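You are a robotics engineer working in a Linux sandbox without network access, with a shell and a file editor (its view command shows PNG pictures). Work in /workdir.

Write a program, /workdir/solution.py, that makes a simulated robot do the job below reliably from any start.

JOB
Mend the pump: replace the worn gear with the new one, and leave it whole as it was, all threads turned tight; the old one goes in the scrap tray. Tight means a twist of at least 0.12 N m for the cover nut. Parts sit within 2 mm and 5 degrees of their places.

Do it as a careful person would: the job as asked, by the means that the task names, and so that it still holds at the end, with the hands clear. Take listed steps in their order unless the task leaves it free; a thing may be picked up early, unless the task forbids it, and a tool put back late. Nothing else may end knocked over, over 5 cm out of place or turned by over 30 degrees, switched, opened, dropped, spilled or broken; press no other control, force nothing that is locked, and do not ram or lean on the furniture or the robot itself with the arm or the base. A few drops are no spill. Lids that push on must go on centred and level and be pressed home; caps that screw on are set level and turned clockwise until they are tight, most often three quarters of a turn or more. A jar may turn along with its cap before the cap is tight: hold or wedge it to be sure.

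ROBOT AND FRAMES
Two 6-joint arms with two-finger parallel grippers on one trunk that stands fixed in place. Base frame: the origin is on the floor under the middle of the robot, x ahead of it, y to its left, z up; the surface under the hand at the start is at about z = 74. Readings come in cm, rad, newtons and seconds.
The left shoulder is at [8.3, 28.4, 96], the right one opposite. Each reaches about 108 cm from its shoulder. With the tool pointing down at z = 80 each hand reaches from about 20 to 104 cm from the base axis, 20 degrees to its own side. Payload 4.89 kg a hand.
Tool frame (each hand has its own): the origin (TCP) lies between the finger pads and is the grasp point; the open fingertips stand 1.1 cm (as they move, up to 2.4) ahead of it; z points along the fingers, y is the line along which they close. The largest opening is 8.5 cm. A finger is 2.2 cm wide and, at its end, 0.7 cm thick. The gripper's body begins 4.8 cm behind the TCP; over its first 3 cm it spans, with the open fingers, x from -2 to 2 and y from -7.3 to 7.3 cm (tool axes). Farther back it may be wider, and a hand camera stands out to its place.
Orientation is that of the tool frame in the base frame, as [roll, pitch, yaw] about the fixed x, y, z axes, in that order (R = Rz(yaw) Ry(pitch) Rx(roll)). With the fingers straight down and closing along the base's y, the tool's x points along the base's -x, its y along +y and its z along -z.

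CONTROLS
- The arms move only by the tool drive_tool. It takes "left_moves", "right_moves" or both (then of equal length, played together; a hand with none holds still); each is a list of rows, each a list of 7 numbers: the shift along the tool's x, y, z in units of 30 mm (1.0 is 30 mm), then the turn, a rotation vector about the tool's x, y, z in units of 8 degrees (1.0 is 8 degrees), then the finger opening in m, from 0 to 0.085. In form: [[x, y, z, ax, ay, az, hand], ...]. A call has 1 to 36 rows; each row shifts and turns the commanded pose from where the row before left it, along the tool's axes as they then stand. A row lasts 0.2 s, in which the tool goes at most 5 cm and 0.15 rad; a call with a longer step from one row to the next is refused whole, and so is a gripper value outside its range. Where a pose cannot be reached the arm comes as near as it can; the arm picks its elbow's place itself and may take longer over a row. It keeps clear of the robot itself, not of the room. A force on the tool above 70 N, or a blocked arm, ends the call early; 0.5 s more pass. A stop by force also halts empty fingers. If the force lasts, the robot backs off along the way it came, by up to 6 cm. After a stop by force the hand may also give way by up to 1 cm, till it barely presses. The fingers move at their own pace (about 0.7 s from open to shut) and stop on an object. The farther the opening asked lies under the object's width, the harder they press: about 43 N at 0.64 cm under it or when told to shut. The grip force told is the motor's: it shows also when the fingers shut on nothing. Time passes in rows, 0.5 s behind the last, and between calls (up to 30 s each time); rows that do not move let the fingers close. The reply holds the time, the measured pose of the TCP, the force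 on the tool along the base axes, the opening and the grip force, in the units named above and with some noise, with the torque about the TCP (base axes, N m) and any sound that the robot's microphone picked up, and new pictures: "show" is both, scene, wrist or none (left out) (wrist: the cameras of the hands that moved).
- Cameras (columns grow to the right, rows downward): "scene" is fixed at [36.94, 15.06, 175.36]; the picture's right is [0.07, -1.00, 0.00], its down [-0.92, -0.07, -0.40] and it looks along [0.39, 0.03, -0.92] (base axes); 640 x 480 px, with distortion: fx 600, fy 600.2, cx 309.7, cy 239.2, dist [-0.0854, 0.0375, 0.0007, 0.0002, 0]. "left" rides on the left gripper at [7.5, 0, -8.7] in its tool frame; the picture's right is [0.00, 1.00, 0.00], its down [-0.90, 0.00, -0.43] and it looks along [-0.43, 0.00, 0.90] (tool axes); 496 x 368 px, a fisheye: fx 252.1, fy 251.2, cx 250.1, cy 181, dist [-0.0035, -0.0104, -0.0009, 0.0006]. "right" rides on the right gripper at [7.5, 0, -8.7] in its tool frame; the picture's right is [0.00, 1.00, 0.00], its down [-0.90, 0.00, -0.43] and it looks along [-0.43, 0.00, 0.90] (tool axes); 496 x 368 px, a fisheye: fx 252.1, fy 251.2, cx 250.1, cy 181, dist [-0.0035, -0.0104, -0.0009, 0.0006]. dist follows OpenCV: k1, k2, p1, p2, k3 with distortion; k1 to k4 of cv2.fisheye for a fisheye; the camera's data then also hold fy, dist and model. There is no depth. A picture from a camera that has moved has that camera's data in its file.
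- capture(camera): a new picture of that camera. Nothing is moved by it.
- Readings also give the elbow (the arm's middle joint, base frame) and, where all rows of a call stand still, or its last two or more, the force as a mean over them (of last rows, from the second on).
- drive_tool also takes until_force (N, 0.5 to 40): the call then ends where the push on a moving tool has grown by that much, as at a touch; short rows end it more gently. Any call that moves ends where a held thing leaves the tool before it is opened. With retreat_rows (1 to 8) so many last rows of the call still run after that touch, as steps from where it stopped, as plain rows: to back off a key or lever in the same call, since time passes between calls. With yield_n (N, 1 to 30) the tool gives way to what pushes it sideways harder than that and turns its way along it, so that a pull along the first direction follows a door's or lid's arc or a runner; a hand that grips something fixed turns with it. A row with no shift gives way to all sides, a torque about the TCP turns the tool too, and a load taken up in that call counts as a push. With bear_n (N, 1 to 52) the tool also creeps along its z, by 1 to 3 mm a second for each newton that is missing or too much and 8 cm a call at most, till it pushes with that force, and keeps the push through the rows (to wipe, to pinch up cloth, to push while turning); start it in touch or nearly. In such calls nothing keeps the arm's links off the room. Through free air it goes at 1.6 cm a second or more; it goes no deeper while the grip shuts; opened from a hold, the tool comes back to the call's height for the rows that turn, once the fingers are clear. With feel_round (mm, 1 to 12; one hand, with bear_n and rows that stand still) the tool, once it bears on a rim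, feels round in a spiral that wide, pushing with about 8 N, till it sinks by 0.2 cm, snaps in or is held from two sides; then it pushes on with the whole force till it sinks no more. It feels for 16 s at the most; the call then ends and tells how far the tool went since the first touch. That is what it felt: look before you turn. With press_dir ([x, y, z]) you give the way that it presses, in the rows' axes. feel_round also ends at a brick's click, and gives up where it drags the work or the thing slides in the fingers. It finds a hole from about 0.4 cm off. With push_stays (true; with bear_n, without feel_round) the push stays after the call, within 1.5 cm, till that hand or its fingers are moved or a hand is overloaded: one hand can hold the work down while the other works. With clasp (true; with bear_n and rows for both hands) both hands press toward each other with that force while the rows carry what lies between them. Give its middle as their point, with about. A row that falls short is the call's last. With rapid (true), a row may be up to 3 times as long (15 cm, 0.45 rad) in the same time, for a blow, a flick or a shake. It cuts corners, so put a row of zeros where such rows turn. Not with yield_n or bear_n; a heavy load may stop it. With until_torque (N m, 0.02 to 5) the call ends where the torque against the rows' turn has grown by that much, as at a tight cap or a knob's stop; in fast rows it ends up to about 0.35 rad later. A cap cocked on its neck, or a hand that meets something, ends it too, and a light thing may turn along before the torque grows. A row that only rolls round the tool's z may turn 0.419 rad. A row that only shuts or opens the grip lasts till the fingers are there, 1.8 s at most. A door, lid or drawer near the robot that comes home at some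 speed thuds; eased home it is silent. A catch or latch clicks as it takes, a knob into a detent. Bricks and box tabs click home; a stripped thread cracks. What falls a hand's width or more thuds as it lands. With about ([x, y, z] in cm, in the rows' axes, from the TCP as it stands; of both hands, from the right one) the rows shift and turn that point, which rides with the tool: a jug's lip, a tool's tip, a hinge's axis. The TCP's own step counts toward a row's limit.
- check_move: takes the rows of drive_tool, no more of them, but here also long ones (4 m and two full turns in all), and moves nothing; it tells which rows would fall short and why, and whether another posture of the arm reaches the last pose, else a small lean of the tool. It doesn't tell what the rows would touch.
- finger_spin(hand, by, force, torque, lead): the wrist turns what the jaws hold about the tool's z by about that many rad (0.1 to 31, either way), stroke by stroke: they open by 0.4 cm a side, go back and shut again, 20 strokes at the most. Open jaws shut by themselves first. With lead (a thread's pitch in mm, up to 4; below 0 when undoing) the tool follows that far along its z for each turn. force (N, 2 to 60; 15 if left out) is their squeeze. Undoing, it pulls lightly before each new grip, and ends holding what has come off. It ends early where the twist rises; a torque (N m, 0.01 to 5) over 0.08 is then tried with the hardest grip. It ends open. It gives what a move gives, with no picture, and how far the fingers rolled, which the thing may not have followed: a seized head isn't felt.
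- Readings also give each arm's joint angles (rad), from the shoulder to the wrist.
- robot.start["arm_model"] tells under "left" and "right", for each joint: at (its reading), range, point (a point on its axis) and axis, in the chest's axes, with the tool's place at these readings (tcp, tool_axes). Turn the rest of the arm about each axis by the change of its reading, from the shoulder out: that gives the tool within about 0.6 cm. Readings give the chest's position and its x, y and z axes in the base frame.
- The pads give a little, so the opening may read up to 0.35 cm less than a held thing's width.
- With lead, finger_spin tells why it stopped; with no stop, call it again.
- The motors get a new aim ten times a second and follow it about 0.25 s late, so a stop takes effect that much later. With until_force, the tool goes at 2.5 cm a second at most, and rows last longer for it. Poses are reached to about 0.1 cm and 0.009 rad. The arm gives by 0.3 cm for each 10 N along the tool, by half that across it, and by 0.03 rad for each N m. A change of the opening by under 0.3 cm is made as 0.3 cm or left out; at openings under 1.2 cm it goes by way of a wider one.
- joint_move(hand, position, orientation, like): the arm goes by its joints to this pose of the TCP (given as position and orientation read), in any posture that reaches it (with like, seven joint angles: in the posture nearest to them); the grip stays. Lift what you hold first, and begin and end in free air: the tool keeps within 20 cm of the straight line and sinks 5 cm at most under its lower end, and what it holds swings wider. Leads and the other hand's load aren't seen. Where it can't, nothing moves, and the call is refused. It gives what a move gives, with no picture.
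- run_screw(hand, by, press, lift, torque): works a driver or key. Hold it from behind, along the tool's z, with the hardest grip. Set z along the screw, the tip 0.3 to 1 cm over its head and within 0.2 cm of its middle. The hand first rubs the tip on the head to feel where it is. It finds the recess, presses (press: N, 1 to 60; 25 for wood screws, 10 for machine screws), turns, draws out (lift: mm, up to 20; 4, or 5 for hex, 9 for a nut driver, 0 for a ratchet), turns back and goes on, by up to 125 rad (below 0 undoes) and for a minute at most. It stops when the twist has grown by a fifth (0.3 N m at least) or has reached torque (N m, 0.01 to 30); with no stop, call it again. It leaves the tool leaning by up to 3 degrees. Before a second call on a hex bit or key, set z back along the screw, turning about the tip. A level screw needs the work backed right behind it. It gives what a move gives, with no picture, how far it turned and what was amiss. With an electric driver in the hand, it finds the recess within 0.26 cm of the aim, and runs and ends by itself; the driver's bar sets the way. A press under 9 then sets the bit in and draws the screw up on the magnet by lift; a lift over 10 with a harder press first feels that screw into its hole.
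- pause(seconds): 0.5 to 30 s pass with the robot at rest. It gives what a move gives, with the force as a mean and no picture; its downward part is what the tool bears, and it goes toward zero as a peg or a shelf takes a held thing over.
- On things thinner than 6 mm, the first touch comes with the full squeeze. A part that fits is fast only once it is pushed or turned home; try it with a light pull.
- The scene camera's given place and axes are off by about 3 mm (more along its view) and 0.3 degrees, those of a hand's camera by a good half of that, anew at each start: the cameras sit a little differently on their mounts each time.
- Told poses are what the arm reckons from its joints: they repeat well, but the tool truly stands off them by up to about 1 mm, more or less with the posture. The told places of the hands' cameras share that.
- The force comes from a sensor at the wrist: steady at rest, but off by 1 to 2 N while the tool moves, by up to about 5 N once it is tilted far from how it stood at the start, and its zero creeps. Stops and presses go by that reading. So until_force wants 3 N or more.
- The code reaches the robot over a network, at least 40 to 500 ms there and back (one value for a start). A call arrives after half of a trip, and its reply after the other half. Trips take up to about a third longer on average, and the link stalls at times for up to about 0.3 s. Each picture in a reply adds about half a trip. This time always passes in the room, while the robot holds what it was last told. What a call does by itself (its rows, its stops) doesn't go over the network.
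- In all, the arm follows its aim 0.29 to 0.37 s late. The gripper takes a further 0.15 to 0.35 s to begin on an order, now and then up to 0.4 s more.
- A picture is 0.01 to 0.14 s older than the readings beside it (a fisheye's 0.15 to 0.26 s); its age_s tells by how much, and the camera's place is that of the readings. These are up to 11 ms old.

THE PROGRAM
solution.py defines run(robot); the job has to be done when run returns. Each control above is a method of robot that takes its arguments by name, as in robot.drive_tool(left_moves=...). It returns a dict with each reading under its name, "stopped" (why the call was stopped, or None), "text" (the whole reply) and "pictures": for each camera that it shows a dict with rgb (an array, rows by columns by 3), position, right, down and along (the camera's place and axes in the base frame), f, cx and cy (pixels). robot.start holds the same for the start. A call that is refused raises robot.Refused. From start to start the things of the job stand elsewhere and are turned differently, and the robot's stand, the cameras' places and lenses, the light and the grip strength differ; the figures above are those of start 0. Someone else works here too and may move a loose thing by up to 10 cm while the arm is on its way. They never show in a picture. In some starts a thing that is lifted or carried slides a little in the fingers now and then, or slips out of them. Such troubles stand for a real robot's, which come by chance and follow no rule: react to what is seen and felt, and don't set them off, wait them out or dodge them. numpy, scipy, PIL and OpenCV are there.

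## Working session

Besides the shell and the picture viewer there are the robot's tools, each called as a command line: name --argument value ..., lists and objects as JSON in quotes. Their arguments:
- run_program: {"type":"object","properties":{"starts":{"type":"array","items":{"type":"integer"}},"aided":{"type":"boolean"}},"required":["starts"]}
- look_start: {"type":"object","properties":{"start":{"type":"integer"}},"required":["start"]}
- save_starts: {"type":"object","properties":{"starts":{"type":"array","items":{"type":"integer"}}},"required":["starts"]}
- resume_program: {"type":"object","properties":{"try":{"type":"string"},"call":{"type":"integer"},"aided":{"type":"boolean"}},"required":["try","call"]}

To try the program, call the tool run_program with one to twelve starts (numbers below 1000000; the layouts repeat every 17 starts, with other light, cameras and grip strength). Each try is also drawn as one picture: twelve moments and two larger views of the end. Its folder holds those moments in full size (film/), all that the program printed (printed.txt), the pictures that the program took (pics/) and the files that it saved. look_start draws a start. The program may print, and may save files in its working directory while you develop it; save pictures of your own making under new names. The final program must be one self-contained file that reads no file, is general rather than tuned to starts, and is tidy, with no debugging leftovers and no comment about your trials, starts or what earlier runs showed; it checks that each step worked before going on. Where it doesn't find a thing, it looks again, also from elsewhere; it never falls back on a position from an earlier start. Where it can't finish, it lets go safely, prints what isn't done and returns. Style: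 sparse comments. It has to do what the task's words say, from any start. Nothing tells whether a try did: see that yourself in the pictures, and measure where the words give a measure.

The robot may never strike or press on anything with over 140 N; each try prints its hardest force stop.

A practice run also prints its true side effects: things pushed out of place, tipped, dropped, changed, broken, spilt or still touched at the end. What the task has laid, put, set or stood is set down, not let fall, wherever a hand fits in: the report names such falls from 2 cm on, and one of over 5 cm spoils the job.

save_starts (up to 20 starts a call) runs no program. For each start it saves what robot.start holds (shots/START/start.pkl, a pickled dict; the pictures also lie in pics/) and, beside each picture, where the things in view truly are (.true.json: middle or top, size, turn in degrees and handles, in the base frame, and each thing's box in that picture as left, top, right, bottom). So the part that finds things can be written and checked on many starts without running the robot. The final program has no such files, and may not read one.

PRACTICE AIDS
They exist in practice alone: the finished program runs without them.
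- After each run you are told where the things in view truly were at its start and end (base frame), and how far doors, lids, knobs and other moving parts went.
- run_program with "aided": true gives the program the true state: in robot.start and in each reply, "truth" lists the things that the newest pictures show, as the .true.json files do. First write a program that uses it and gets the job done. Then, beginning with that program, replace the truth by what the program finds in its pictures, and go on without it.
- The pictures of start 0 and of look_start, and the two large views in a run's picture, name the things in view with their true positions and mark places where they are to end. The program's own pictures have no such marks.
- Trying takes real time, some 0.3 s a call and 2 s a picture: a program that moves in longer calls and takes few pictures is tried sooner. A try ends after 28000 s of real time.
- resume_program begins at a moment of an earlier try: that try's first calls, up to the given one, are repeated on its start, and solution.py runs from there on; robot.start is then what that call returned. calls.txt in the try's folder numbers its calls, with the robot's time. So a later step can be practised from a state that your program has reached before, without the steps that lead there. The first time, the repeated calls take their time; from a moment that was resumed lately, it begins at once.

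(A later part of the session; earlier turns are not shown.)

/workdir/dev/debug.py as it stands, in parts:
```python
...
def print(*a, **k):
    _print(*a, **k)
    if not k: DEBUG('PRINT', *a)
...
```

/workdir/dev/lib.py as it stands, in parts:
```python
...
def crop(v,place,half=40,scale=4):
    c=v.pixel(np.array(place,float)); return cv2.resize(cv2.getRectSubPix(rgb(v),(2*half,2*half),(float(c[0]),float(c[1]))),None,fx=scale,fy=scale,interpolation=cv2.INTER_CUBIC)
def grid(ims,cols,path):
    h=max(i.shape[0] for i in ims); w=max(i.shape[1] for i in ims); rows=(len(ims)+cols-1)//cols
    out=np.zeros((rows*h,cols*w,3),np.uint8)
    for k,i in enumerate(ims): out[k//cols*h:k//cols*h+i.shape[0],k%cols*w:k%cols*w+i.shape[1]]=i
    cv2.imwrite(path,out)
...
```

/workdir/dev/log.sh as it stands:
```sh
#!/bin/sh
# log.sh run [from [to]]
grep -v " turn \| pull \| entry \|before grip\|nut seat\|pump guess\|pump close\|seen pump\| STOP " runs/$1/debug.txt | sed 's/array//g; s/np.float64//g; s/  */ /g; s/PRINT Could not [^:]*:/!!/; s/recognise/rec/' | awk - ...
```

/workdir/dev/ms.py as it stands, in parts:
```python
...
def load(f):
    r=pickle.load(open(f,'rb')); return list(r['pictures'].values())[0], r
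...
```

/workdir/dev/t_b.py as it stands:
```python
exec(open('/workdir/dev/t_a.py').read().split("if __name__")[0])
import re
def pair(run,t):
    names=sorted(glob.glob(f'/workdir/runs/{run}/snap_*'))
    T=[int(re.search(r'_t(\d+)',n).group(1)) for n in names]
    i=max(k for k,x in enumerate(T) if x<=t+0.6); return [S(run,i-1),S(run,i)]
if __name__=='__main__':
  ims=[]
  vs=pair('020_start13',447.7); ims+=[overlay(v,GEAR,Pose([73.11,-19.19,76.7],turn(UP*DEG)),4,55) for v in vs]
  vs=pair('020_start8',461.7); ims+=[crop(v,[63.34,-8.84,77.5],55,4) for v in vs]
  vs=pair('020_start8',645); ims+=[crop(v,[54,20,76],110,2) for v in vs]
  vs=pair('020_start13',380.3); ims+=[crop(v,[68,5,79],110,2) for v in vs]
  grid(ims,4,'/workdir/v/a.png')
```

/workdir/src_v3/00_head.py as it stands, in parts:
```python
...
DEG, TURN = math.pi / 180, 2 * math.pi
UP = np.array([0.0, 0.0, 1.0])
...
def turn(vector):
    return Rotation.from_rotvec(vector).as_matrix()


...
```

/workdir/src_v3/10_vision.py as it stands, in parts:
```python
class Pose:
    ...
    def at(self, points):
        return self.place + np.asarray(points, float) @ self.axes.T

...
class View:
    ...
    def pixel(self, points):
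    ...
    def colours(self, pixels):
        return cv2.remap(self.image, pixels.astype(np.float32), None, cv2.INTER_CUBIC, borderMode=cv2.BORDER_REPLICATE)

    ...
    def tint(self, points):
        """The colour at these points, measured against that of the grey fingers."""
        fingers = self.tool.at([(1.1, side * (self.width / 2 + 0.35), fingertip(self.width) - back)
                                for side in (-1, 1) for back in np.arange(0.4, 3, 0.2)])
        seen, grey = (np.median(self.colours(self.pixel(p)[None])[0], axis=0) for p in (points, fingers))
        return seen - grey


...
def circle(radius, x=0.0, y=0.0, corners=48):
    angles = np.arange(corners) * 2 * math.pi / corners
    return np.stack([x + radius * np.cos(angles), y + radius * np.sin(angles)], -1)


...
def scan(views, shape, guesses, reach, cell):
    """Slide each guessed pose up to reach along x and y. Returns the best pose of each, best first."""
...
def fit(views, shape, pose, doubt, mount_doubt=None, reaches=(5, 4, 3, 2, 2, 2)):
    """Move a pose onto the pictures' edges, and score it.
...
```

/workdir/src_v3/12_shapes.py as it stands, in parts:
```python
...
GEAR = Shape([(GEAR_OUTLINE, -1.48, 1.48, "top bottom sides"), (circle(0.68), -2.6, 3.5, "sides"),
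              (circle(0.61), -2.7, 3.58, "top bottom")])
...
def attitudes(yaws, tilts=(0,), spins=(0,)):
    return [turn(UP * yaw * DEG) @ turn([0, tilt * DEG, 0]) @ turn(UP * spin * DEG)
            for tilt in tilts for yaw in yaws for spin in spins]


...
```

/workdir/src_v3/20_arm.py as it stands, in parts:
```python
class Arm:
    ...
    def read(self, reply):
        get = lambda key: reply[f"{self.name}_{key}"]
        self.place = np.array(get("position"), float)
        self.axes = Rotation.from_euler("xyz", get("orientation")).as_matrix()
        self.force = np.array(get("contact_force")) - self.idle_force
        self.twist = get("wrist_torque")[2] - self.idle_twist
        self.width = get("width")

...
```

```bash
cd /workdir && dev/log.sh 024_start7 270 420 | head -40; echo; dev/log.sh 024_start4 280 1150 | head -150
```

```text
 274.1 leads [(([ 75.1, -39.4]), 1.08), (([ 82.6, -39.5]), 1.07), (([ 60.3, -28.1]), 1.03), (([ 83.3, -57.2]), 0.6)]
 281.2 rec cover nut [(0.41, ([ 74.79, -38.89, 76.75]), 0, 19.5)]
 281.2 STEP take off the cover
 294.6 gripped cover 2.68 [-0.02 -0.03 -0.06] [0.1 0.3 0.3] lean 0 pitch 0
 297.7 lay cover 0 [57.52 -2.49 74.03] 0 0 1.1
 301.8 DROP cover [0.3 0.3 5.1] -> [((-2.4, 8.4, -5.1), 177), ((-8.0, 18.2, -5.4), 90), ((3.9, 21.3, -5.7), 180)]
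 301.8 SLIP cover [ 78.2 -19.72 85.3 ] [0.26 0.32 5.07]
 301.8 !! the cover slipped out of the fingers.
 304.5 STEP take off the cover
 309.2 on seat cover 0.26 [-0.17 -0.23 2.39] 0.1
 309.2 rec cover [(0.25, ([ 78.99, -23.05, 82.16]), 180, -71.2)]
 343.2 pump leads [(([ 70.1, -22.2, 77.2]), 0.61), (([ 79.1, -23.3, 82.2]), 0.35), (([ 69.5, -18.9, 77.2]), 0.29), (([ 79.4, -20.3, 80.2]), 0.27)]
 348.4 rec cover [((0.92), ([ 70.07, -22.32, 76.2 ]), 180, -89.5)]
 348.4 !! no hand can get at the cover.
 351.7 STEP take off the cover
 355.5 rec cover [((0.91), ([ 70.11, -22.3 , 76.13]), 180, -89.9)]
 355.5 !! no hand can get at the cover.
 358.7 STEP take off the cover
 362.4 rec cover [((0.92), ([ 70.08, -22.33, 76.21]), 180, -89.2)]
 362.4 !! no hand can get at the cover.
 365.5 STEP take off the cover
 369.2 rec cover [((0.92), ([ 70.08, -22.3 , 76.19]), 180, -89.4)]
 369.2 !! no hand can get at the cover.
 372.4 STEP take off the cover
 376.1 rec cover [((0.91), ([ 70.07, -22.37, 76.16]), 180, -89.1)]
 376.1 !! no hand can get at the cover.
 379.4 STEP take off the cover
 383.1 rec cover [((0.89), ([ 70.05, -22.24, 76.07]), 180, -89.7)]
 391.1 leads [(([ 70.1, -22.4]), 1.56), (([ 79.1, -37.2]), 0.55), (([ 79.7, -39.6]), 0.52), (([78.5, -3. ]), 0.52)]
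 400.9 rec cover [((0.28), ([ 78.23, -38.95, 76.01]), 180, -162.3)]
 407.1 rec cover [((0.29), ([ 78.04, -38.97, 76.07]), 180, -17.2)]
 419.5 pump leads [(([ 70.1, -22.2, 75.2]), 0.58), (([ 79.1, -23. , 82.2]), 0.33), (([ 78.8, -18. , 82.2]), 0.27), (([ 69.5, -18.9, 77.2]), 0.26)]

 282.3 STEP take off the second nut
 289.0 rec cover nut [(0.47, ([ 88.44, -16.39, 82.8 ]), 0, 20.2)]
 305.4 gripped cover nut 1.72 [ 0.02 0.04 -0.05] [0.9 3. 0.6] lean 0 pitch 0
 307.3 lay cover nut 0 [ 73.52 -22.44 74. ] 30 0 0.1
 314.8 set down True [ 0.05 -0.09 0.24]
 318.2 STEP take off the cover
 331.9 gripped cover 2.68 [ 0.02 -0. -0.03] [0.8 0. 0.5] lean 0 pitch 0
 335.2 lay cover 0 [67.52 10.56 74. ] 0 0 1.1
 340.3 DROP cover [1.2 1.2 5.1] -> [((-12.6, 14.9, -5.7), 0), ((7.9, 8.1, -5.0), 169), ((8.4, 14.9, -5.7), 0)]
 340.3 SLIP cover [87.34 -8.76 85.25] [1.18 1.18 5.05]
 340.3 !! the cover slipped out of the fingers.
 344.5 STEP take off the cover
 350.2 on seat cover 0.31 [-0.02 -0.31 1.53] 0.7
 350.2 rec cover [(0.29, ([88.26, -9.83, 84.2 ]), 180, -90.1)]
 384.1 pump leads [(([80.4, -1.9, 75.2]), 0.54), (([ 89.1, -13.3, 82.1]), 0.33), (([88.5, -8.3, 82.1]), 0.32), (([95. , -7.4, 77.1]), 0.2)]
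 390.3 rec cover [((0.89), ([80.31, -1.99, 76.14]), 180, -87.8)]
 406.3 gripped cover 0.0 [0.09 0.17 1.18] [-2.8 -0.5 21.1] lean 5 pitch 175
 410.7 !! the fingers missed the cover.
 414.1 STEP take off the cover
 419.5 rec cover [((0.92), ([79.45, -2.07, 75.98]), 180, -90.4)]
 419.5 !! no hand can get at the cover.
 423.4 STEP take off the cover
 427.9 rec cover [((0.92), ([79.45, -2.06, 75.97]), 180, -90.3)]
 427.9 !! no hand can get at the cover.
 432.2 STEP take off the cover
 436.7 rec cover [((0.92), ([79.45, -2.08, 75.99]), 180, -90.4)]
 436.7 !! no hand can get at the cover.
 440.7 STEP take off the cover
 445.1 rec cover [((0.92), ([79.45, -2.06, 75.97]), 180, -90.2)]
 445.1 !! no hand can get at the cover.
 449.1 STEP take off the cover
 453.6 rec cover [((0.92), ([79.44, -2.07, 75.98]), 180, -90.4)]
 463.8 leads [(([79.4, -2.1]), 1.59), (([89. , 3.5]), 0.68), (([89. , 7.5]), 0.57), (([89. , 7.5]), 0.56)]
 488.3 mount left [-0.01 0.09 -0.19 -0. 0. 0. ] [88.45 -9.97 80.2 ] 0.6859200596809387
 496.4 rec cover [((0.3), ([89.54, 3.42, 73.98]), 0, 2.2)]
 510.1 rec cover [(0.29, ([85.82, 3.57, 75.16]), 0, 174.2)]
 532.9 pump leads [(([79.5, -2.2, 75.2]), 0.57), (([88.5, -8. , 82.1]), 0.33), (([ 89.1, -13. , 82.1]), 0.32), (([ 90.3, -18. , 75.2]), 0.17)]
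 539.6 on seat cover 0.27 [ 0.24 -0.23 1.48] 1.0
 539.6 rec cover [(0.27, ([88.36, -9.89, 84.17]), 180, -89.9)]
 564.9 on seat cover 0.28 [ 0.01 -0.24 2.36] 0.4
 564.9 rec cover [(0.26, ([88.61, -9.96, 84.13]), 180, -93.0)]
 593.8 leads [(([79.1, -1.7]), 1.56), (([78.9, -5.3]), 0.74), (([78.9, 1.3]), 0.62), (([89.3, 3.3]), 0.61)]
 603.4 rec cover [((0.92), ([79.44, -2.06, 75.98]), 180, -90.4)]
 609.8 rec cover [((0.91), ([79.45, -2.06, 75.97]), 180, -90.3)]
 619.8 leads [(([80.1, -1.7]), 1.49), (([79.7, 0.9]), 0.8), (([88.3, 7.5]), 0.57), (([ 89.1, -27.1]), 0.48)]
 630.5 rec cover [((0.27), ([ 88.08, -28.98, 75.97]), 180, -18.0)]
 638.9 rec cover [((0.17), ([ 83.92, -23.36, 75.35]), 31, 0.2)]
 656.6 leads [(([ 88.5, -34.9]), 0.68), (([ 90.3, -34.9]), 0.68), (([ 88.9, -28.9]), 0.67), (([ 90.1, -29.5]), 0.58)]
 666.8 rec cover [((0.28), ([ 88.29, -35.18, 73.94]), 0, -0.2)]
 674.3 rec cover [((0.28), ([ 87.69, -35.18, 73.98]), 0, 176.7)]
 688.3 leads [(([79.7, -2.3]), 1.29), (([90.1, 3.7]), 0.78), (([82.1, 13.3]), 0.54), (([90.1, 29.7]), 0.51)]
 705.3 rec cover [((0.25), ([83.33, 18.23, 75.95]), 180, -89.9)]
 713.5 rec cover [((0.22), ([88.76, 25.25, 74.01]), 0, -0.1)]
 713.5 !! no hand can get at the cover.
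 718.9 STEP take off the cover
 731.6 rec cover [((0.92), ([79.44, -2.08, 75.97]), 180, -90.3)]
 731.6 !! no hand can get at the cover.
 735.7 STEP take off the cover
 740.2 rec cover [((0.92), ([79.42, -2.06, 76. ]), 180, -90.4)]
 755.7 gripped cover 5.68 [-0.01 0.03 0.04] [ 0.9 -0.1 0.7] lean 5 pitch 175
 757.6 !! there is no room for the cover.
 785.0 STEP take off the cover
 791.0 rec cover [((0.27), ([71.07, -4.98, 75.97]), 180, -143.3)]
 802.2 leads [(([74.3, -3.1]), 1.44), (([88.3, 7.1]), 0.56), (([83.5, 3.3]), 0.46), (([ 89.3, -26.9]), 0.45)]
 812.9 rec cover [((0.63), ([74.21, -3.36, 75.88]), 180, -161.9)]
 812.9 STEP put the worn gear in the scrap tray
 819.0 tray [ 88.52 -43.39]
 827.9 gripped worn gear 1.4 [ 0.06 0.02 -0. ] [0.6 0.2 1.2] lean 0 pitch 0
 838.9 DROP worn gear [-31.9 0. 7.7] -> [((-31.9, 0.1, -2.7), 0)]
 838.9 SLIP worn gear [ 88.5 -41.8 87.93] [-31.86 0.01 7.74]
 838.9 !! the worn gear slipped out of the fingers.
 843.0 STEP put the worn gear in the scrap tray
 848.9 rec worn gear [((0.48), ([ 88.44, -41.77, 77.15]), 0, 17.3)]
 853.4 tray [ 88.52 -43.54]
 860.6 rec worn gear [((0.5), ([ 88.45, -41.77, 77.17]), 0, 17.2)]
 869.9 gripped worn gear 1.4 [-0.02 -0.01 -0.02] [0.8 0.5 0.8] lean 0 pitch 0
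 874.5 red 0.9122191011235955
 882.0 set down True [-0.05 -0. 0.06]
 891.8 rec worn gear [((0.47), ([ 88.49, -43.55, 77.15]), 0, 17.7)]
 895.9 tray [ 88.52 -43.54]
 895.9 STEP fit the new gear
 903.1 drive 0.3 0.7177774310112 [ 1.8 -0.02 -1.5 ]
 909.2 rec new gear [((0.39), ([78.47, -7.95, 76.11]), 90, 159.0)]
 923.4 gripped new gear 1.4 [ 0. -0.03 0.05] [0.6 0.6 1.1] lean 0 pitch 90
 925.3 lay new gear 43 [66.02 12.06 74. ] 0 47 3.5
 934.7 set down True [-0.02 -0.07 -0.05]
 945.8 rec new gear [((0.44), ([66.39, 11.86, 76.41]), 43, 83.7)]
 967.9 gripped new gear 4.28 [-0.07 -0.13 0.04] [-0.5 0.2 -0.5] lean 2 pitch 45
 969.8 lay new gear 43 [66.39 11.86 74. ] 0 2 1.2
 969.8 lay new gear 0 [ 63.02 -25.44 74. ] -150 45 0.9
 979.8 set down True [-0.01 -0.09 0.14]
 997.6 rec new gear [((0.55), ([ 63.11, -25.41, 76.75]), 0, 0.2)]
1006.8 gripped new gear 1.4 [ 0.05 0.05 -0.05] [1. 0.1 1.2] lean 0 pitch 0
1016.1 DROP new gear [-1.8 -0. 7.8] -> [((-2.1, 0.2, 1.0), 42)]
1016.1 SLIP new gear [ 88.56 -11.72 87.96] [-1.79 -0.04 7.76]
1016.1 !! the new gear slipped out of the fingers.
1020.0 STEP fit the new gear
1025.4 on seat new gear 0.13 [-0.02 0.1 0.02] 32.8
1025.4 rec new gear [(0.21, ([ 90.39, -14.05, 82.47]), 70, 0.5)]
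1046.6 pump leads [(([ 87.2, -10.3, 82.3]), 0.2), (([ 84.9, -10. , 82.7]), 0.18), (([ 84.8, -16.5, 77.7]), 0.16), (([88.2, -0. , 77.3]), 0.12)]
1052.7 on seat new gear 0.18 [-0.09 -0.09 0.02] 32.2
1052.7 rec new gear [(0.25, ([89.16, -9.71, 82.13]), 110, -45.6)]
1066.8 rec new gear [(0.3, ([ 83.93, -10.42, 80.98]), 100, -56.5)]
1085.0 !! the new gear has moved.
1089.0 STEP fit the new gear
1095.1 rec new gear [(0.28, ([ 83.8 , -10.47, 81.31]), 77, 59.6)]
1116.8 pump leads [(([ 87.2, -10.3, 82.3]), 0.21), (([ 84.8, -10.2, 82.7]), 0.18), (([ 84.8, -16.7, 77.7]), 0.16), (([ 93.1, -13.2, 77.7]), 0.15)]
1123.4 on seat new gear 0.16 [-0.07 -0.06 0.02] 30.7
1123.4 rec new gear [(0.25, ([89.17, -9.7 , 82.07]), 110, -45.6)]
1139.5 rec new gear [(0.21, ([ 84.04, -13.12, 80.48]), 100, 8.8)]
```

```bash
cd /workdir && cat > dev/t_c.py <<'EOF'
exec(open('/workdir/dev/t_b.py').read().split("if __name__=='__main__':\n  ims")[0])
rows=[]
for run in sorted(r.split('/')[-1] for r in glob.glob('/workdir/runs/0[12]*')):
    try: lines=open(f'/workdir/runs/{run}/debug.txt').read().splitlines()
    except: continue
    for l in lines:
        m=re.match(r'\s*([\d.]+) recognise (cover nut|cover|worn gear|new gear) \[\((?:np.float64\()?([-\d.]+)\)?, array\(\[(.*?)\]\), (\d+), ([-\d.]+)',l)
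        if not m: continue
        t,name,score,place,tilt,yaw=m.groups(); place=np.array([float(x) for x in place.split(',')])
        try: vs=pair(run,float(t))
        except Exception as e: continue
        if not vs[1].truth: continue
        tr=[x for v in vs for x in v.truth if x['name']==name or (name=='cover nut' and 'nut' in x['name'])]
        d=min([np.linalg.norm((np.array(x.get('centre',x.get('top')))-place)[:2]) for x in tr] or [99])
        rows.append((run,float(t),name,float(score),place,int(tilt),float(yaw),d))
pickle.dump(rows,open('/workdir/dev/recs.pkl','wb'))
import collections
print(collections.Counter((r[2],r[-1]<1.2) for r in rows))
EOF
python3 dev/t_c.py
```

```text
Counter({('cover', False): 116, ('new gear', np.False_): 68, ('cover nut', np.True_): 66, ('worn gear', np.True_): 45, ('worn gear', np.False_): 44, ('new gear', np.True_): 43, ('cover nut', np.False_): 41})
```

```bash
cd /workdir && cat > dev/t_d.py <<'EOF'
exec(open('/workdir/dev/t_b.py').read().split("if __name__=='__main__':\n  ims")[0])
rows=[r for r in pickle.load(open('/workdir/dev/recs.pkl','rb')) if r[2]=='cover nut']
ims={True:[],False:[]}; seen=[]
for run,t,name,score,place,tilt,yaw,d in rows:
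    if any(run==a and np.linalg.norm(place-b)<0.7 for a,b in seen): continue
    seen.append((run,place))
    vs=pair(run,t); ok=bool(d<1.2)
    ring=place+np.c_[circle(0.68),np.full(48,.5)]
    tn=[v.tint(ring) for v in vs]
    print(ok,run,t,score,tilt,*[x.round(2) for x in tn])
    im=np.hstack([crop(v,place,18,3) for v in vs]); cv2.putText(im,f'{run[1:3]}_{run[9:]} {t:.0f} {score}',(2,10),0,.38,(0,0,255),1); ims[ok].append(im)
grid(ims[True],7,'/workdir/v/a.png'); grid(ims[False],7,'/workdir/v/b.png')
EOF
python3 dev/t_d.py | sort
```

```text
False 024_start13 1705.2 0.41 75 [0.79 0.76 0.7 ] [0.14 0.11 0.06]
False 024_start13 1944.8 0.28 90 [0.59 0.51 0.38] [-0.42 -0.44 -0.44]
False 024_start13 2026.1 0.41 0 [-0.41 -0.56 -0.81] [-0.21 -0.42 -0.75]
False 024_start13 2031.8 0.32 90 [ 0.35 -0.09 -0.15] [-0.17 -0.66 -0.74]
False 024_start13 2053.4 0.36 90 [0.44 0.39 0.32] [0.92 0.9  0.86]
False 024_start13 2058.6 0.31 90 [0.76 0.73 0.69] [-0.02 -0.02 -0.05]
False 024_start13 323.2 0.44 74 [0.24 0.2  0.15] [0.88 0.84 0.76]
False 024_start13 391.7 0.43 0 [ 0.3   0.09 -0.25] [-0.11 -0.3  -0.61]
False 024_start13 404.2 0.39 0 [ 0.15  0.02 -0.33] [-0.17 -0.38 -0.73]
False 024_start13 420.3 0.24 90 [0.84 0.82 0.75] [-0.13 -0.04 -0.  ]
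False 024_start13 447.4 0.49 90 [0.89 0.71 0.36] [ 0.48  0.29 -0.07]
False 024_start13 476.0 0.39 0 [-0.27 -0.42 -0.71] [ 0.19 -0.   -0.34]
False 024_start13 496.3 0.52 90 [1.   0.97 0.89] [0.23 0.23 0.2 ]
False 024_start13 501.7 0.44 90 [0.59 0.57 0.56] [1.23 1.19 1.15]
False 024_start3 343.4 0.38 0 [-0.29 -0.54 -0.89] [-0.32 -0.51 -0.85]
False 024_start3 348.5 0.43 0 [-0.54 -0.74 -1.12] [-0.19 -0.39 -0.74]
False 024_start3 390.5 0.48 90 [ 0.34  0.18 -0.14] [0.71 0.53 0.21]
False 024_start3 407.1 0.33 0 [0.62 0.55 0.51] [0.96 0.83 0.78]
False 024_start3 566.6 0.49 90 [ 0.3   0.13 -0.18] [0.71 0.53 0.2 ]
False 024_start3 582.6 0.34 90 [-0.03 -0.58 -0.61] [ 0.33 -0.13 -0.17]
False 024_start3 587.1 0.34 90 [ 0.34 -0.17 -0.23] [-0.05 -0.64 -0.66]
False 024_start3 700.4 0.39 0 [-0.32 -0.5  -0.81] [-0.3  -0.51 -0.86]
False 024_start3 759.9 0.34 90 [-0.04 -0.61 -0.62] [ 0.35 -0.15 -0.21]
False 024_start7 281.2 0.41 0 [ 0.21  0.11 -0.22] [-0.31 -0.48 -0.78]
True 019_start13 141.5 0.61 0 [0.77 0.61 0.18] [ 0.06 -0.08 -0.46]
True 019_start13 181.4 0.62 0 [ 0.49  0.34 -0.07] [1.03 0.85 0.45]
True 019_start13 303.0 0.5 22 [0.83 0.73 0.36] [ 0.25  0.09 -0.24]
True 019_start8 123.2 0.56 4 [ 0.41  0.27 -0.1 ] [ 0.08 -0.07 -0.42]
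True 019_start8 147.1 0.67 7 [ 0.45  0.31 -0.08] [ 0.05 -0.11 -0.48]
True 019_start8 227.1 0.62 0 [ 0.42  0.27 -0.12] [0.7  0.57 0.18]
True 019_start8 332.3 0.65 5 [ 0.17  0.01 -0.37] [ 0.03 -0.13 -0.51]
True 019_start8 355.1 0.6 6 [ 0.04 -0.1  -0.48] [ 0.02 -0.14 -0.53]
True 019_start8 362.8 0.53 4 [ 0.02 -0.13 -0.48] [-0.04 -0.19 -0.55]
True 020_start13 140.9 0.6 0 [0.92 0.78 0.35] [ 0.02 -0.14 -0.51]
True 020_start13 268.6 0.42 18 [0.96 0.84 0.46] [ 0.07 -0.1  -0.46]
True 020_start8 123.8 0.61 0 [0.55 0.4  0.04] [ 0.07 -0.09 -0.49]
True 020_start8 234.2 0.6 0 [ 0.18  0.05 -0.29] [-0.03 -0.2  -0.6 ]
True 023_start27 423.4 0.7 0 [ 0.28  0.11 -0.29] [0.56 0.43 0.08]
True 023_start27 547.9 0.68 0 [0.5  0.36 0.  ] [ 0.3   0.12 -0.28]
True 023_start29 377.1 0.54 0 [ 0.13 -0.02 -0.43] [0.9  0.71 0.25]
True 023_start29 485.8 0.48 0 [0.86 0.67 0.23] [ 0.08 -0.09 -0.5 ]
True 024_start13 138.8 0.46 0 [1.14 0.99 0.53] [ 0.21  0.04 -0.4 ]
True 024_start13 1609.8 0.57 0 [ 0.23  0.07 -0.31] [1.03 0.85 0.41]
True 024_start13 1745.3 0.55 0 [0.99 0.82 0.39] [ 0.18  0.02 -0.33]
True 024_start13 268.3 0.38 90 [ 0.16  0.03 -0.3 ] [-0.49 -0.63 -0.91]
True 024_start13 355.3 0.35 73 [-0.19 -0.2  -0.21] [-0.44 -0.57 -0.89]
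True 024_start3 134.0 0.71 0 [0.74 0.56 0.16] [ 0.18  0.02 -0.36]
True 024_start3 257.1 0.59 0 [ 0.31  0.16 -0.23] [-0.09 -0.23 -0.6 ]
True 024_start4 153.0 0.72 0 [0.62 0.46 0.04] [ 0.1  -0.06 -0.45]
True 024_start4 289.0 0.47 0 [0.64 0.48 0.06] [ 0.1  -0.06 -0.49]
True 024_start7 158.8 0.63 0 [0.79 0.64 0.27] [ 0.18  0.02 -0.32]
```

View /workdir/v/a.png

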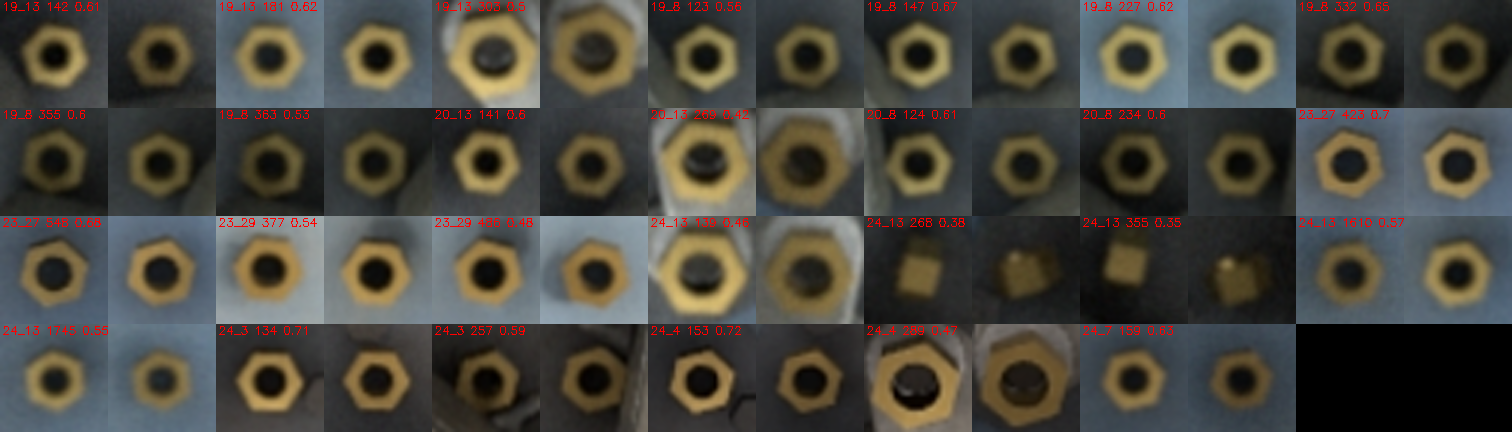

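View /workdir/v/b.png

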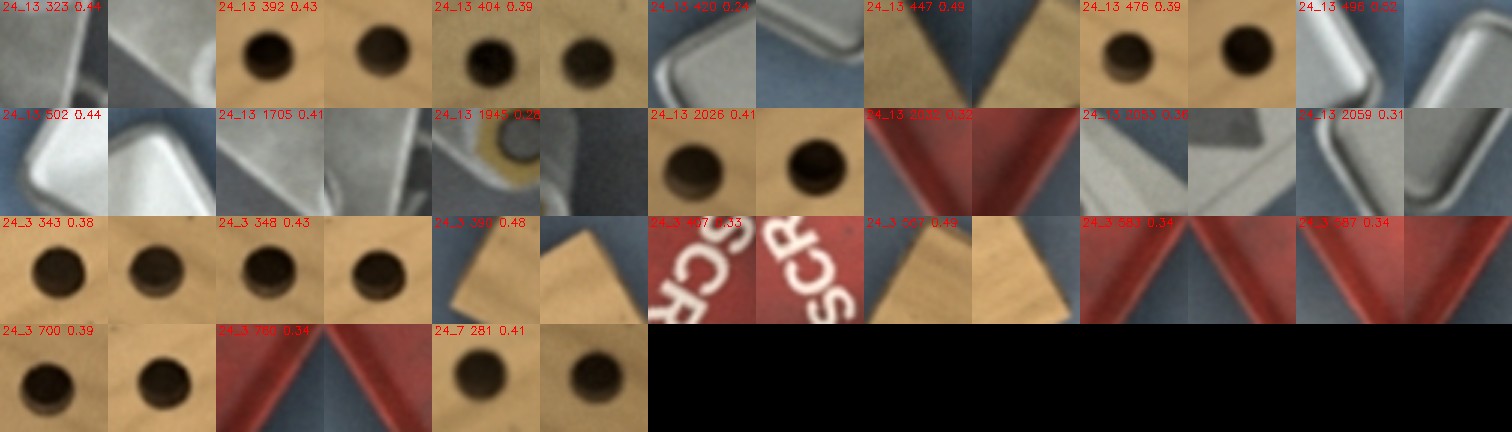

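```bash
cd /workdir && cat > dev/t_d.py <<'EOF'
exec(open('/workdir/dev/t_b.py').read().split("if __name__=='__main__':\n  ims")[0])
def contrast(v,pose):
    out=[]
    for pts,q in ((pose.at(np.c_[circle(0.68),np.zeros(48)]),30),(pose.place+np.c_[circle(1.7),np.zeros(48)],85)):
        c=v.colours(v.pixel(pts)[None])[0]; out.append(np.percentile(c[:,1]-c[:,2],q))
    return out[0]-out[1]
res=[]
for run in sorted(r.split('/')[-1] for r in glob.glob('/workdir/runs/0[12]*')):
    try: lines=open(f'/workdir/runs/{run}/debug.txt').read().splitlines()
    except: continue
    seen=[]
    for k,l in enumerate(lines):
        m=re.match(r'\s*([\d.]+) recognise (cover nut) \[\((?:np.float64\()?([-\d.]+)\)?, array\(\[(.*?)\]\), (\d+), ([-\d.]+)',l)
        if not m: continue
        t,name,score,place,tilt,yaw=m.groups(); place=np.array([float(x) for x in place.split(',')]); t=float(t)
        if any(np.linalg.norm(place-b)<0.7 for b in seen): continue
        seen.append(place)
        try: vs=pair(run,t)
        except Exception: continue
        if vs[1].truth: ok=min([np.linalg.norm((np.array(x['centre'])-place)[:2]) for v in vs for x in v.truth if 'nut' in x['name']] or [9])<1.2
        else: ok='grip' if any(re.search(r'gripped cover nut 1\.[67]',x) for x in lines[k+1:k+4]) else '?'
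        pose=Pose(place,turn(UP*float(yaw)*DEG)@turn([0,int(tilt)*DEG,0]))
        res.append((str(ok),run,t,score,tilt,np.round([contrast(v,pose) for v in vs],2)))
for key in ('False','True','grip','?'):
    rs=sorted([r for r in res if r[0]==key],key=lambda r:r[-1].max())
    print(key,len(rs))
    for r in (rs[-6:] if key=='False' else rs[:6]): print('   ',*r)
EOF
python3 dev/t_d.py
```

```text
False 24
    False 024_start3 566.6 0.49 90 [-0.   -0.01]
    False 024_start3 390.5 0.48 90 [-0.01  0.01]
    False 024_start13 2031.8 0.32 90 [0.02 0.01]
    False 024_start3 582.6 0.34 90 [0.01 0.02]
    False 024_start3 587.1 0.34 90 [0.04 0.01]
    False 024_start3 759.9 0.34 90 [0.02 0.04]
True 27
    True 019_start8 355.1 0.6 6 [0.3 0.3]
    True 019_start8 362.8 0.53 4 [0.3  0.29]
    True 024_start13 355.3 0.35 73 [0.27 0.3 ]
    True 024_start3 257.1 0.59 0 [0.26 0.3 ]
    True 019_start8 123.2 0.56 4 [0.31 0.3 ]
    True 019_start8 147.1 0.67 7 [0.29 0.31]
grip 0
? 0
```

```bash
cd /workdir && cat > dev/t_e.py <<'EOF'
exec(open('/workdir/dev/t_b.py').read().split("if __name__=='__main__':\n  ims")[0])
rows=[r for r in pickle.load(open('/workdir/dev/recs.pkl','rb')) if 'gear' in r[2]]
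ims={True:[],False:[]}; seen=[]
for run,t,name,score,place,tilt,yaw,d in rows:
    if any(run==a and np.linalg.norm(place-b)<1.0 for a,b in seen): continue
    ok=bool(d<1.5)
    if (not ok and score<0.24) or (ok and score>0.42): continue
    seen.append((run,place))
    vs=pair(run,t)
    im=np.hstack([crop(v,place,45,1.6) for v in vs]); cv2.putText(im,f'{name[:4]} {run[1:3]}_{run[9:]} t{t:.0f} s{score} tilt{tilt}',(2,10),0,.42,(0,255,255),1); ims[ok].append(im)
print(len(ims[True]),len(ims[False]))
grid(ims[True][:25]+[ims[True][0]*0]*(5-len(ims[True][:25])%5)+ims[False][:25],5,'/workdir/v/a.png')
EOF
python3 dev/t_e.py
```

```text
18 11
```

View /workdir/v/a.png

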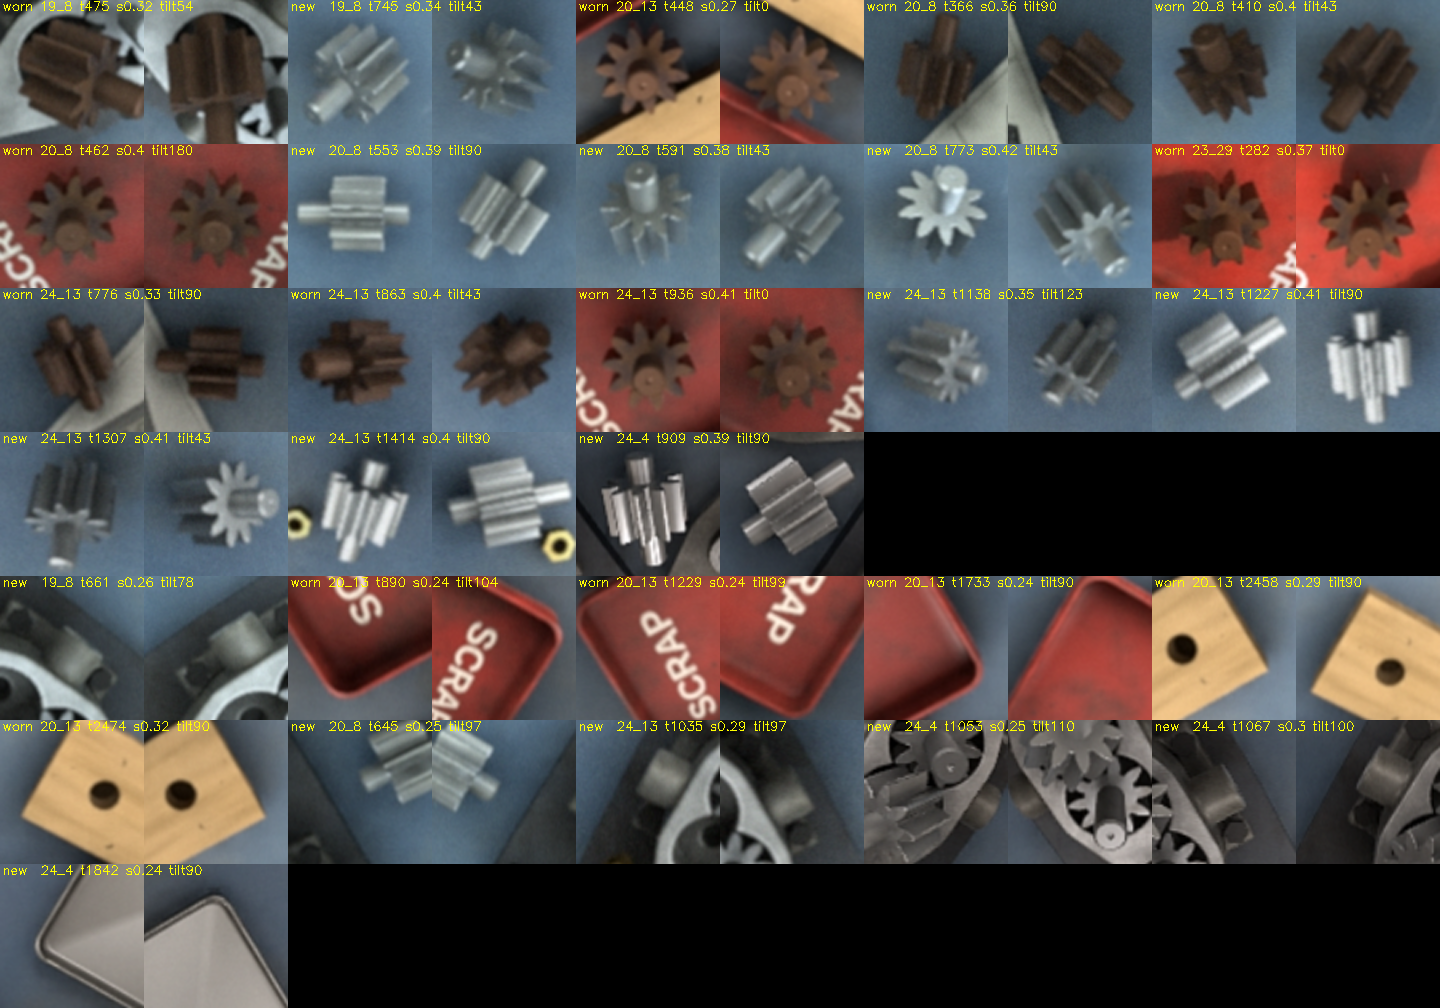

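```bash
cd /workdir && for r in 014_start0 018_start1 022_start27; do echo $r; ls runs/$r | tr '\n' ' ' | cut -c1-200; echo; grep -a -m3 "recognise" runs/$r/debug.txt runs/$r/printed.txt 2>/dev/null; done; du -sh runs; df -h /workdir | tail -1
```

```text
014_start0
calls.txt film film.png pics printed.txt snap_000_left_pump-90_102.pkl snap_001_left_pump-90_88.pkl snap_002_left_pump0_88.pkl snap_003_left_pump90_88.pkl snap_004_left_pump90_102.pkl snap_005_left_ge

018_start1
calls.txt debug.txt film film.png pics printed.txt snap_000_left_t12.pkl snap_001_left_t14.pkl snap_002_left_t16.pkl snap_003_left_t18.pkl snap_004_left_t20.pkl snap_005_left_t22.pkl snap_006_left_t36

runs/018_start1/debug.txt:  37.6 recognise new gear True 0.59 [80.83 22.15 76.77] 0 35.1 [array([0.19, 0.19, 0.17], dtype=float32), array([-0.03, -0.03, -0.05], dtype=float32)]
runs/018_start1/debug.txt: 293.6 recognise new gear True 0.58 [80.85 22.14 76.77] 0 35.0 [array([0.23, 0.22, 0.19], dtype=float32), array([-0.01,  0.  , -0.02], dtype=float32)]
runs/018_start1/debug.txt: 322.4 recognise cover True 0.92 [47.34 11.61 74.05] 0 90.1 [array([0.2 , 0.2 , 0.19], dtype=float32), array([0.49, 0.43, 0.4 ], dtype=float32)]
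022_start27
calls.txt film film.png pics printed.txt solution.py 

2.6G	runs
/dev/vda        252G  4.0G   78G   5% /
```

```bash
cd /workdir && cat > dev/t_f.py <<'EOF'
exec(open('/workdir/dev/t_b.py').read().split("if __name__=='__main__':\n  ims")[0])
def pump_of(run):
    for l in open(f'/workdir/runs/{run}/debug.txt'):
        m=re.match(r'\s*[\d.]+ pump (?:left|right) \[(.*?)\] ([-\d.]+)',l)
        if m: return Pose([float(x) for x in m.group(1).split()],turn(UP*float(m.group(2))*DEG))
if __name__=='__main__':
  ims=[]
  for run,t in (('024_start4',1025.4),('024_start4',1052.7),('019_start8',588.1),('019_start8',630.5)):
    vs=pair(run,t); p=pump_of(run)
    tr=[x for x in vs[1].truth if x['name']=='new gear']; print(tr)
    ims+=[crop(v,p.at([-1.8,0,1]),70,2.6) for v in vs]
  grid(ims,4,'/workdir/v/a.png')
EOF
python3 dev/t_f.py
```

```text
[{'name': 'new gear', 'centre': [88.3, -12.0, 81.2], 'size': [4.3, 4.1, 6.3], 'yaw': 108.0, 'tilt': 42, 'foot_top_z': [77.1, 85.4]}]
[{'name': 'new gear', 'centre': [88.3, -12.0, 81.2], 'size': [4.3, 4.1, 6.3], 'yaw': 108.0, 'tilt': 42, 'foot_top_z': [77.1, 85.4]}]
[{'name': 'new gear', 'centre': [63.2, 23.3, 81.2], 'size': [4.3, 4.1, 6.3], 'yaw': 45.0, 'tilt': 36, 'foot_top_z': [77.2, 85.2]}]
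[{'name': 'new gear', 'centre': [63.2, 23.3, 81.2], 'size': [4.3, 4.1, 6.3], 'yaw': 45.0, 'tilt': 36, 'foot_top_z': [77.2, 85.2]}]
```

View /workdir/v/a.png

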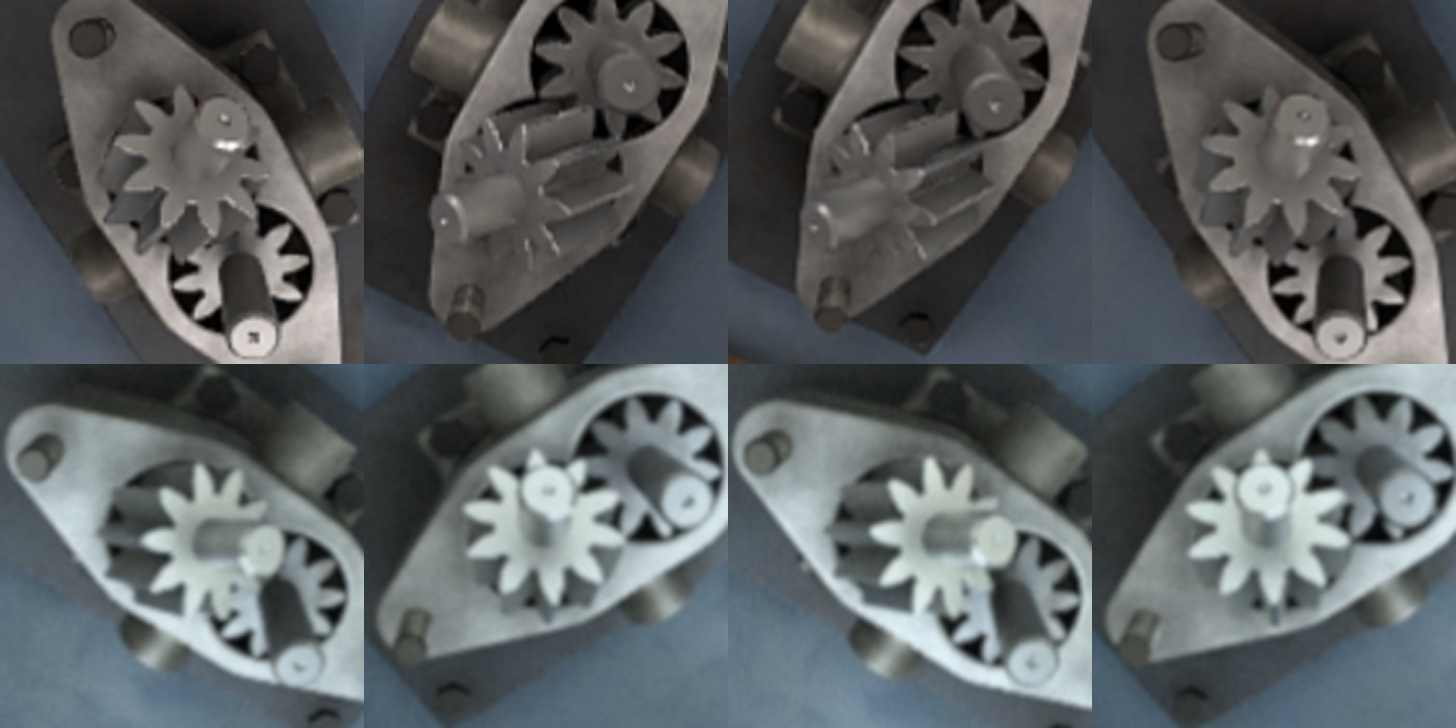

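```bash
cd /workdir && cat > dev/t_g.py <<'EOF'
exec(open('/workdir/dev/t_f.py').read().split("if __name__=='__main__':\n  ims")[0])
rows=[r for r in pickle.load(open('/workdir/dev/recs.pkl','rb')) if 'gear' in r[2]]
seen=[]; cases=[]
ATT=attitudes(range(0,360,15),[15,30,44,58,74,90,106,123,140,160],[0,12,24])+attitudes(range(0,36,6),[0,180])
for run,t,name,score,place,tilt,yaw,d in rows:
    vs=pair(run,t)
    tr=[x for v in vs for x in v.truth if x['name']==name]
    if d<4.5:
        c=np.array(min(tr,key=lambda x:np.linalg.norm((np.array(x['centre'])-place)[:2]))['centre'],float)
        if any(run==a and np.linalg.norm(c-b)<0.5 for a,b in seen) or (score>0.45): continue
        seen.append((run,c)); tt=tr[0]['tilt']
        gs=scan(vs,GEAR,[Pose(c-a[:,2]*0.43,a) for a in attitudes(range(0,360,10),[tt],[0,9,18,27])],0.4,0.1)[:4]
        p=min((fit(vs,GEAR,g,[1,1,.5,.15,.15,.2],reaches=(4,3,2,2))[0] for g in gs),key=best_first)
        cases.append((True,run,t,name,p.place,p.axes,p.score,c,tt))
    else:
        if any(run==a and np.linalg.norm(place-b)<1.5 for a,b in seen) or score<0.2: continue
        seen.append((run,place))
        gs=scan(vs,GEAR,[Pose(place,a) for a in attitudes(range(0,360,10),[tilt],[0,18])],0.4,0.1)[:3]
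        p=min((fit(vs,GEAR,g,[1,1,.5,.15,.15,.2],reaches=(4,3,2,2))[0] for g in gs),key=best_first)
        cases.append((False,run,t,name,p.place,p.axes,p.score,None,None))
    print(*cases[-1][:5],round(p.score,2),round(p.tilt/DEG),cases[-1][-2:],score,flush=True)
pickle.dump(cases,open('/workdir/dev/gears.pkl','wb'))
EOF
time python3 dev/t_g.py | cut -c1-150
```

```text
True 019_start8 475.3 worn gear [63.73 23.28 81.4 ] 0.32 54 (array([64.1, 23.5, 81.7]), 54) 0.32
True 019_start8 588.1 new gear [63.35 23.13 80.86] 0.46 34 (array([63.2, 23.3, 81.2]), 36) 0.42
False 019_start8 661.1 new gear [58.9  23.88 81.  ] 0.27 80 (None, None) 0.26
False 019_start8 677.0 new gear [58.8  26.87 81.12] 0.23 79 (None, None) 0.23
False 019_start8 686.7 new gear [62.01 25.1  80.62] 0.24 91 (None, None) 0.23
True 019_start8 744.9 new gear [40.72  7.83 76.21] 0.35 46 (array([40.7,  7.6, 76.6]), 45) 0.34
True 020_start13 447.7 worn gear [ 73.22 -19.6   76.66] 0.27 1 (array([ 73.3, -19.4,  77.1]), 0) 0.27
False 020_start13 647.9 worn gear [ 78.82 -31.72  77.21] 0.26 99 (None, None) 0.23
False 020_start13 709.8 worn gear [ 78.61 -24.17  78.  ] 0.22 104 (None, None) 0.21
False 020_start13 1096.0 worn gear [ 78.71 -24.56  76.38] 0.23 103 (None, None) 0.23
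False 020_start13 1136.6 worn gear [ 68.03 -17.38  79.01] 0.23 98 (None, None) 0.21
False 020_start13 1732.8 worn gear [ 66.63 -25.02  78.42] 0.23 89 (None, None) 0.24
False 020_start13 2174.4 worn gear [ 78.59 -34.74  78.42] 0.2 99 (None, None) 0.22
False 020_start13 2237.9 worn gear [ 79.18 -22.57  78.89] 0.21 106 (None, None) 0.23
False 020_start13 2458.5 worn gear [ 67.95 -13.02  76.27] 0.31 85 (None, None) 0.29
False 020_start13 2473.8 worn gear [ 67.82 -13.71  78.23] 0.31 87 (None, None) 0.32
True 020_start8 366.1 worn gear [86.21 22.63 76.02] 0.38 90 (array([86.1, 23.1, 76.1]), 90) 0.36
True 020_start8 409.7 worn gear [37.9   0.57 76.  ] 0.43 44 (array([37.8,  0.3, 76.6]), 45) 0.4
True 020_start8 461.7 worn gear [63.39 -8.92 77.17] 0.45 2 (array([63.4, -8.8, 77.5]), 0) 0.4
False 020_start8 494.2 new gear [64.8  24.   80.32] 0.24 110 (None, None) 0.22
False 020_start8 517.2 new gear [59.64 29.35 80.18] 0.2 73 (None, None) 0.21
False 020_start8 531.7 new gear [58.73 17.35 77.12] 0.2 90 (None, None) 0.2
True 020_start8 553.2 new gear [42.35 14.82 76.2 ] 0.48 94 (array([42. , 14.6, 76.1]), 90) 0.39
True 020_start8 591.3 new gear [43.71 -0.95 76.41] 0.38 45 (array([43.6, -1.3, 76.6]), 45) 0.38
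True 020_start8 645.0 new gear [52.29 19.9  76.02] 0.61 88 (array([52. , 19.9, 76.1]), 90) 0.25
False 020_start8 704.4 new gear [90.14 12.38 78.47] 0.22 91 (None, None) 0.2
False 020_start8 721.9 new gear [57.23 43.38 77.32] 0.23 85 (None, None) 0.21
True 020_start8 773.1 new gear [42.36  6.56 76.55] 0.4 44 (array([42.3,  6.9, 76.6]), 44) 0.42
True 023_start29 282.3 worn gear [ 77.2  -13.79  77.09] 0.39 3 (array([ 77.1, -13.6,  77.5]), 0) 0.37
True 024_start13 775.6 worn gear [94.17 14.38 76.1 ] 0.39 90 (array([94.5, 14.2, 76.1]), 90) 0.33
True 024_start13 862.8 worn gear [46.53 14.93 76.19] 0.46 47 (array([46.2, 14.8, 76.6]), 45) 0.4
True 024_start13 936.1 worn gear [ 73.28 -28.65  77.11] 0.41 2 (array([ 73.3, -28.6,  77.5]), 0) 0.41
True 024_start13 977.2 new gear [57.21  7.02 76.33] 0.45 42 (array([57.2,  7.3, 76.6]), 45) 0.43
False 024_start13 1035.2 new gear [69.01  4.6  80.55] 0.29 96 (None, None) 0.29
False 024_start13 1088.0 new gear [72.03  4.33 82.37] 0.23 90 (None, None) 0.22
True 024_start13 1137.5 new gear [51.9  -1.63 76.54] 0.38 125 (array([51.8, -1.7, 76.3]), 124) 0.35
True 024_start13 1226.7 new gear [51.87 33.16 76.04] 0.46 90 (array([51.9, 33.5, 76.1]), 90) 0.41
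True 024_start13 1251.3 new gear [55.73 40.61 75.95] 0.42 89 (array([55.7, 40.8, 76.1]), 90) 0.08
True 024_start13 1306.6 new gear [49.82 25.21 76.35] 0.43 43 (array([50. , 25.4, 76.6]), 45) 0.41
True 024_start13 1413.9 new gear [54.09 14.08 76.16] 0.46 87 (array([54.2, 14.2, 76.1]), 90) 0.4
True 024_start13 1447.7 new gear [52.36 28.49 76.35] 0.46 42 (array([52.6, 28.7, 76.6]), 44) 0.44
True 024_start4 909.2 new gear [78.58 -8.02 75.97] 0.54 93 (array([78.7, -7.7, 76.1]), 90) 0.39
True 024_start4 945.8 new gear [66.37 11.82 76.37] 0.43 45 (array([66.6, 12.1, 76.6]), 45) 0.44
True 024_start4 1025.4 new gear [ 88.54 -11.81  80.94] 0.31 41 (array([ 88.3, -12. ,  81.2]), 42) 0.21
False 024_start4 1066.8 new gear [ 83.95 -10.44  80.87] 0.27 100 (None, None) 0.3
False 024_start4 1184.9 new gear [94.5   8.74 76.48] 0.24 120 (None, None) 0.22
False 024_start4 1221.3 new gear [ 96.72 -28.57  76.73] 0.25 101 (None, None) 0.2
False 024_start4 1250.5 new gear [82.26  8.31 75.82] 0.23 87 (None, None) 0.23
False 024_start4 1319.1 new gear [95.92 -2.47 76.01] 0.22 65 (None, None) 0.21
real	0m14.325s
user	0m14.213s
sys	0m0.260s
```

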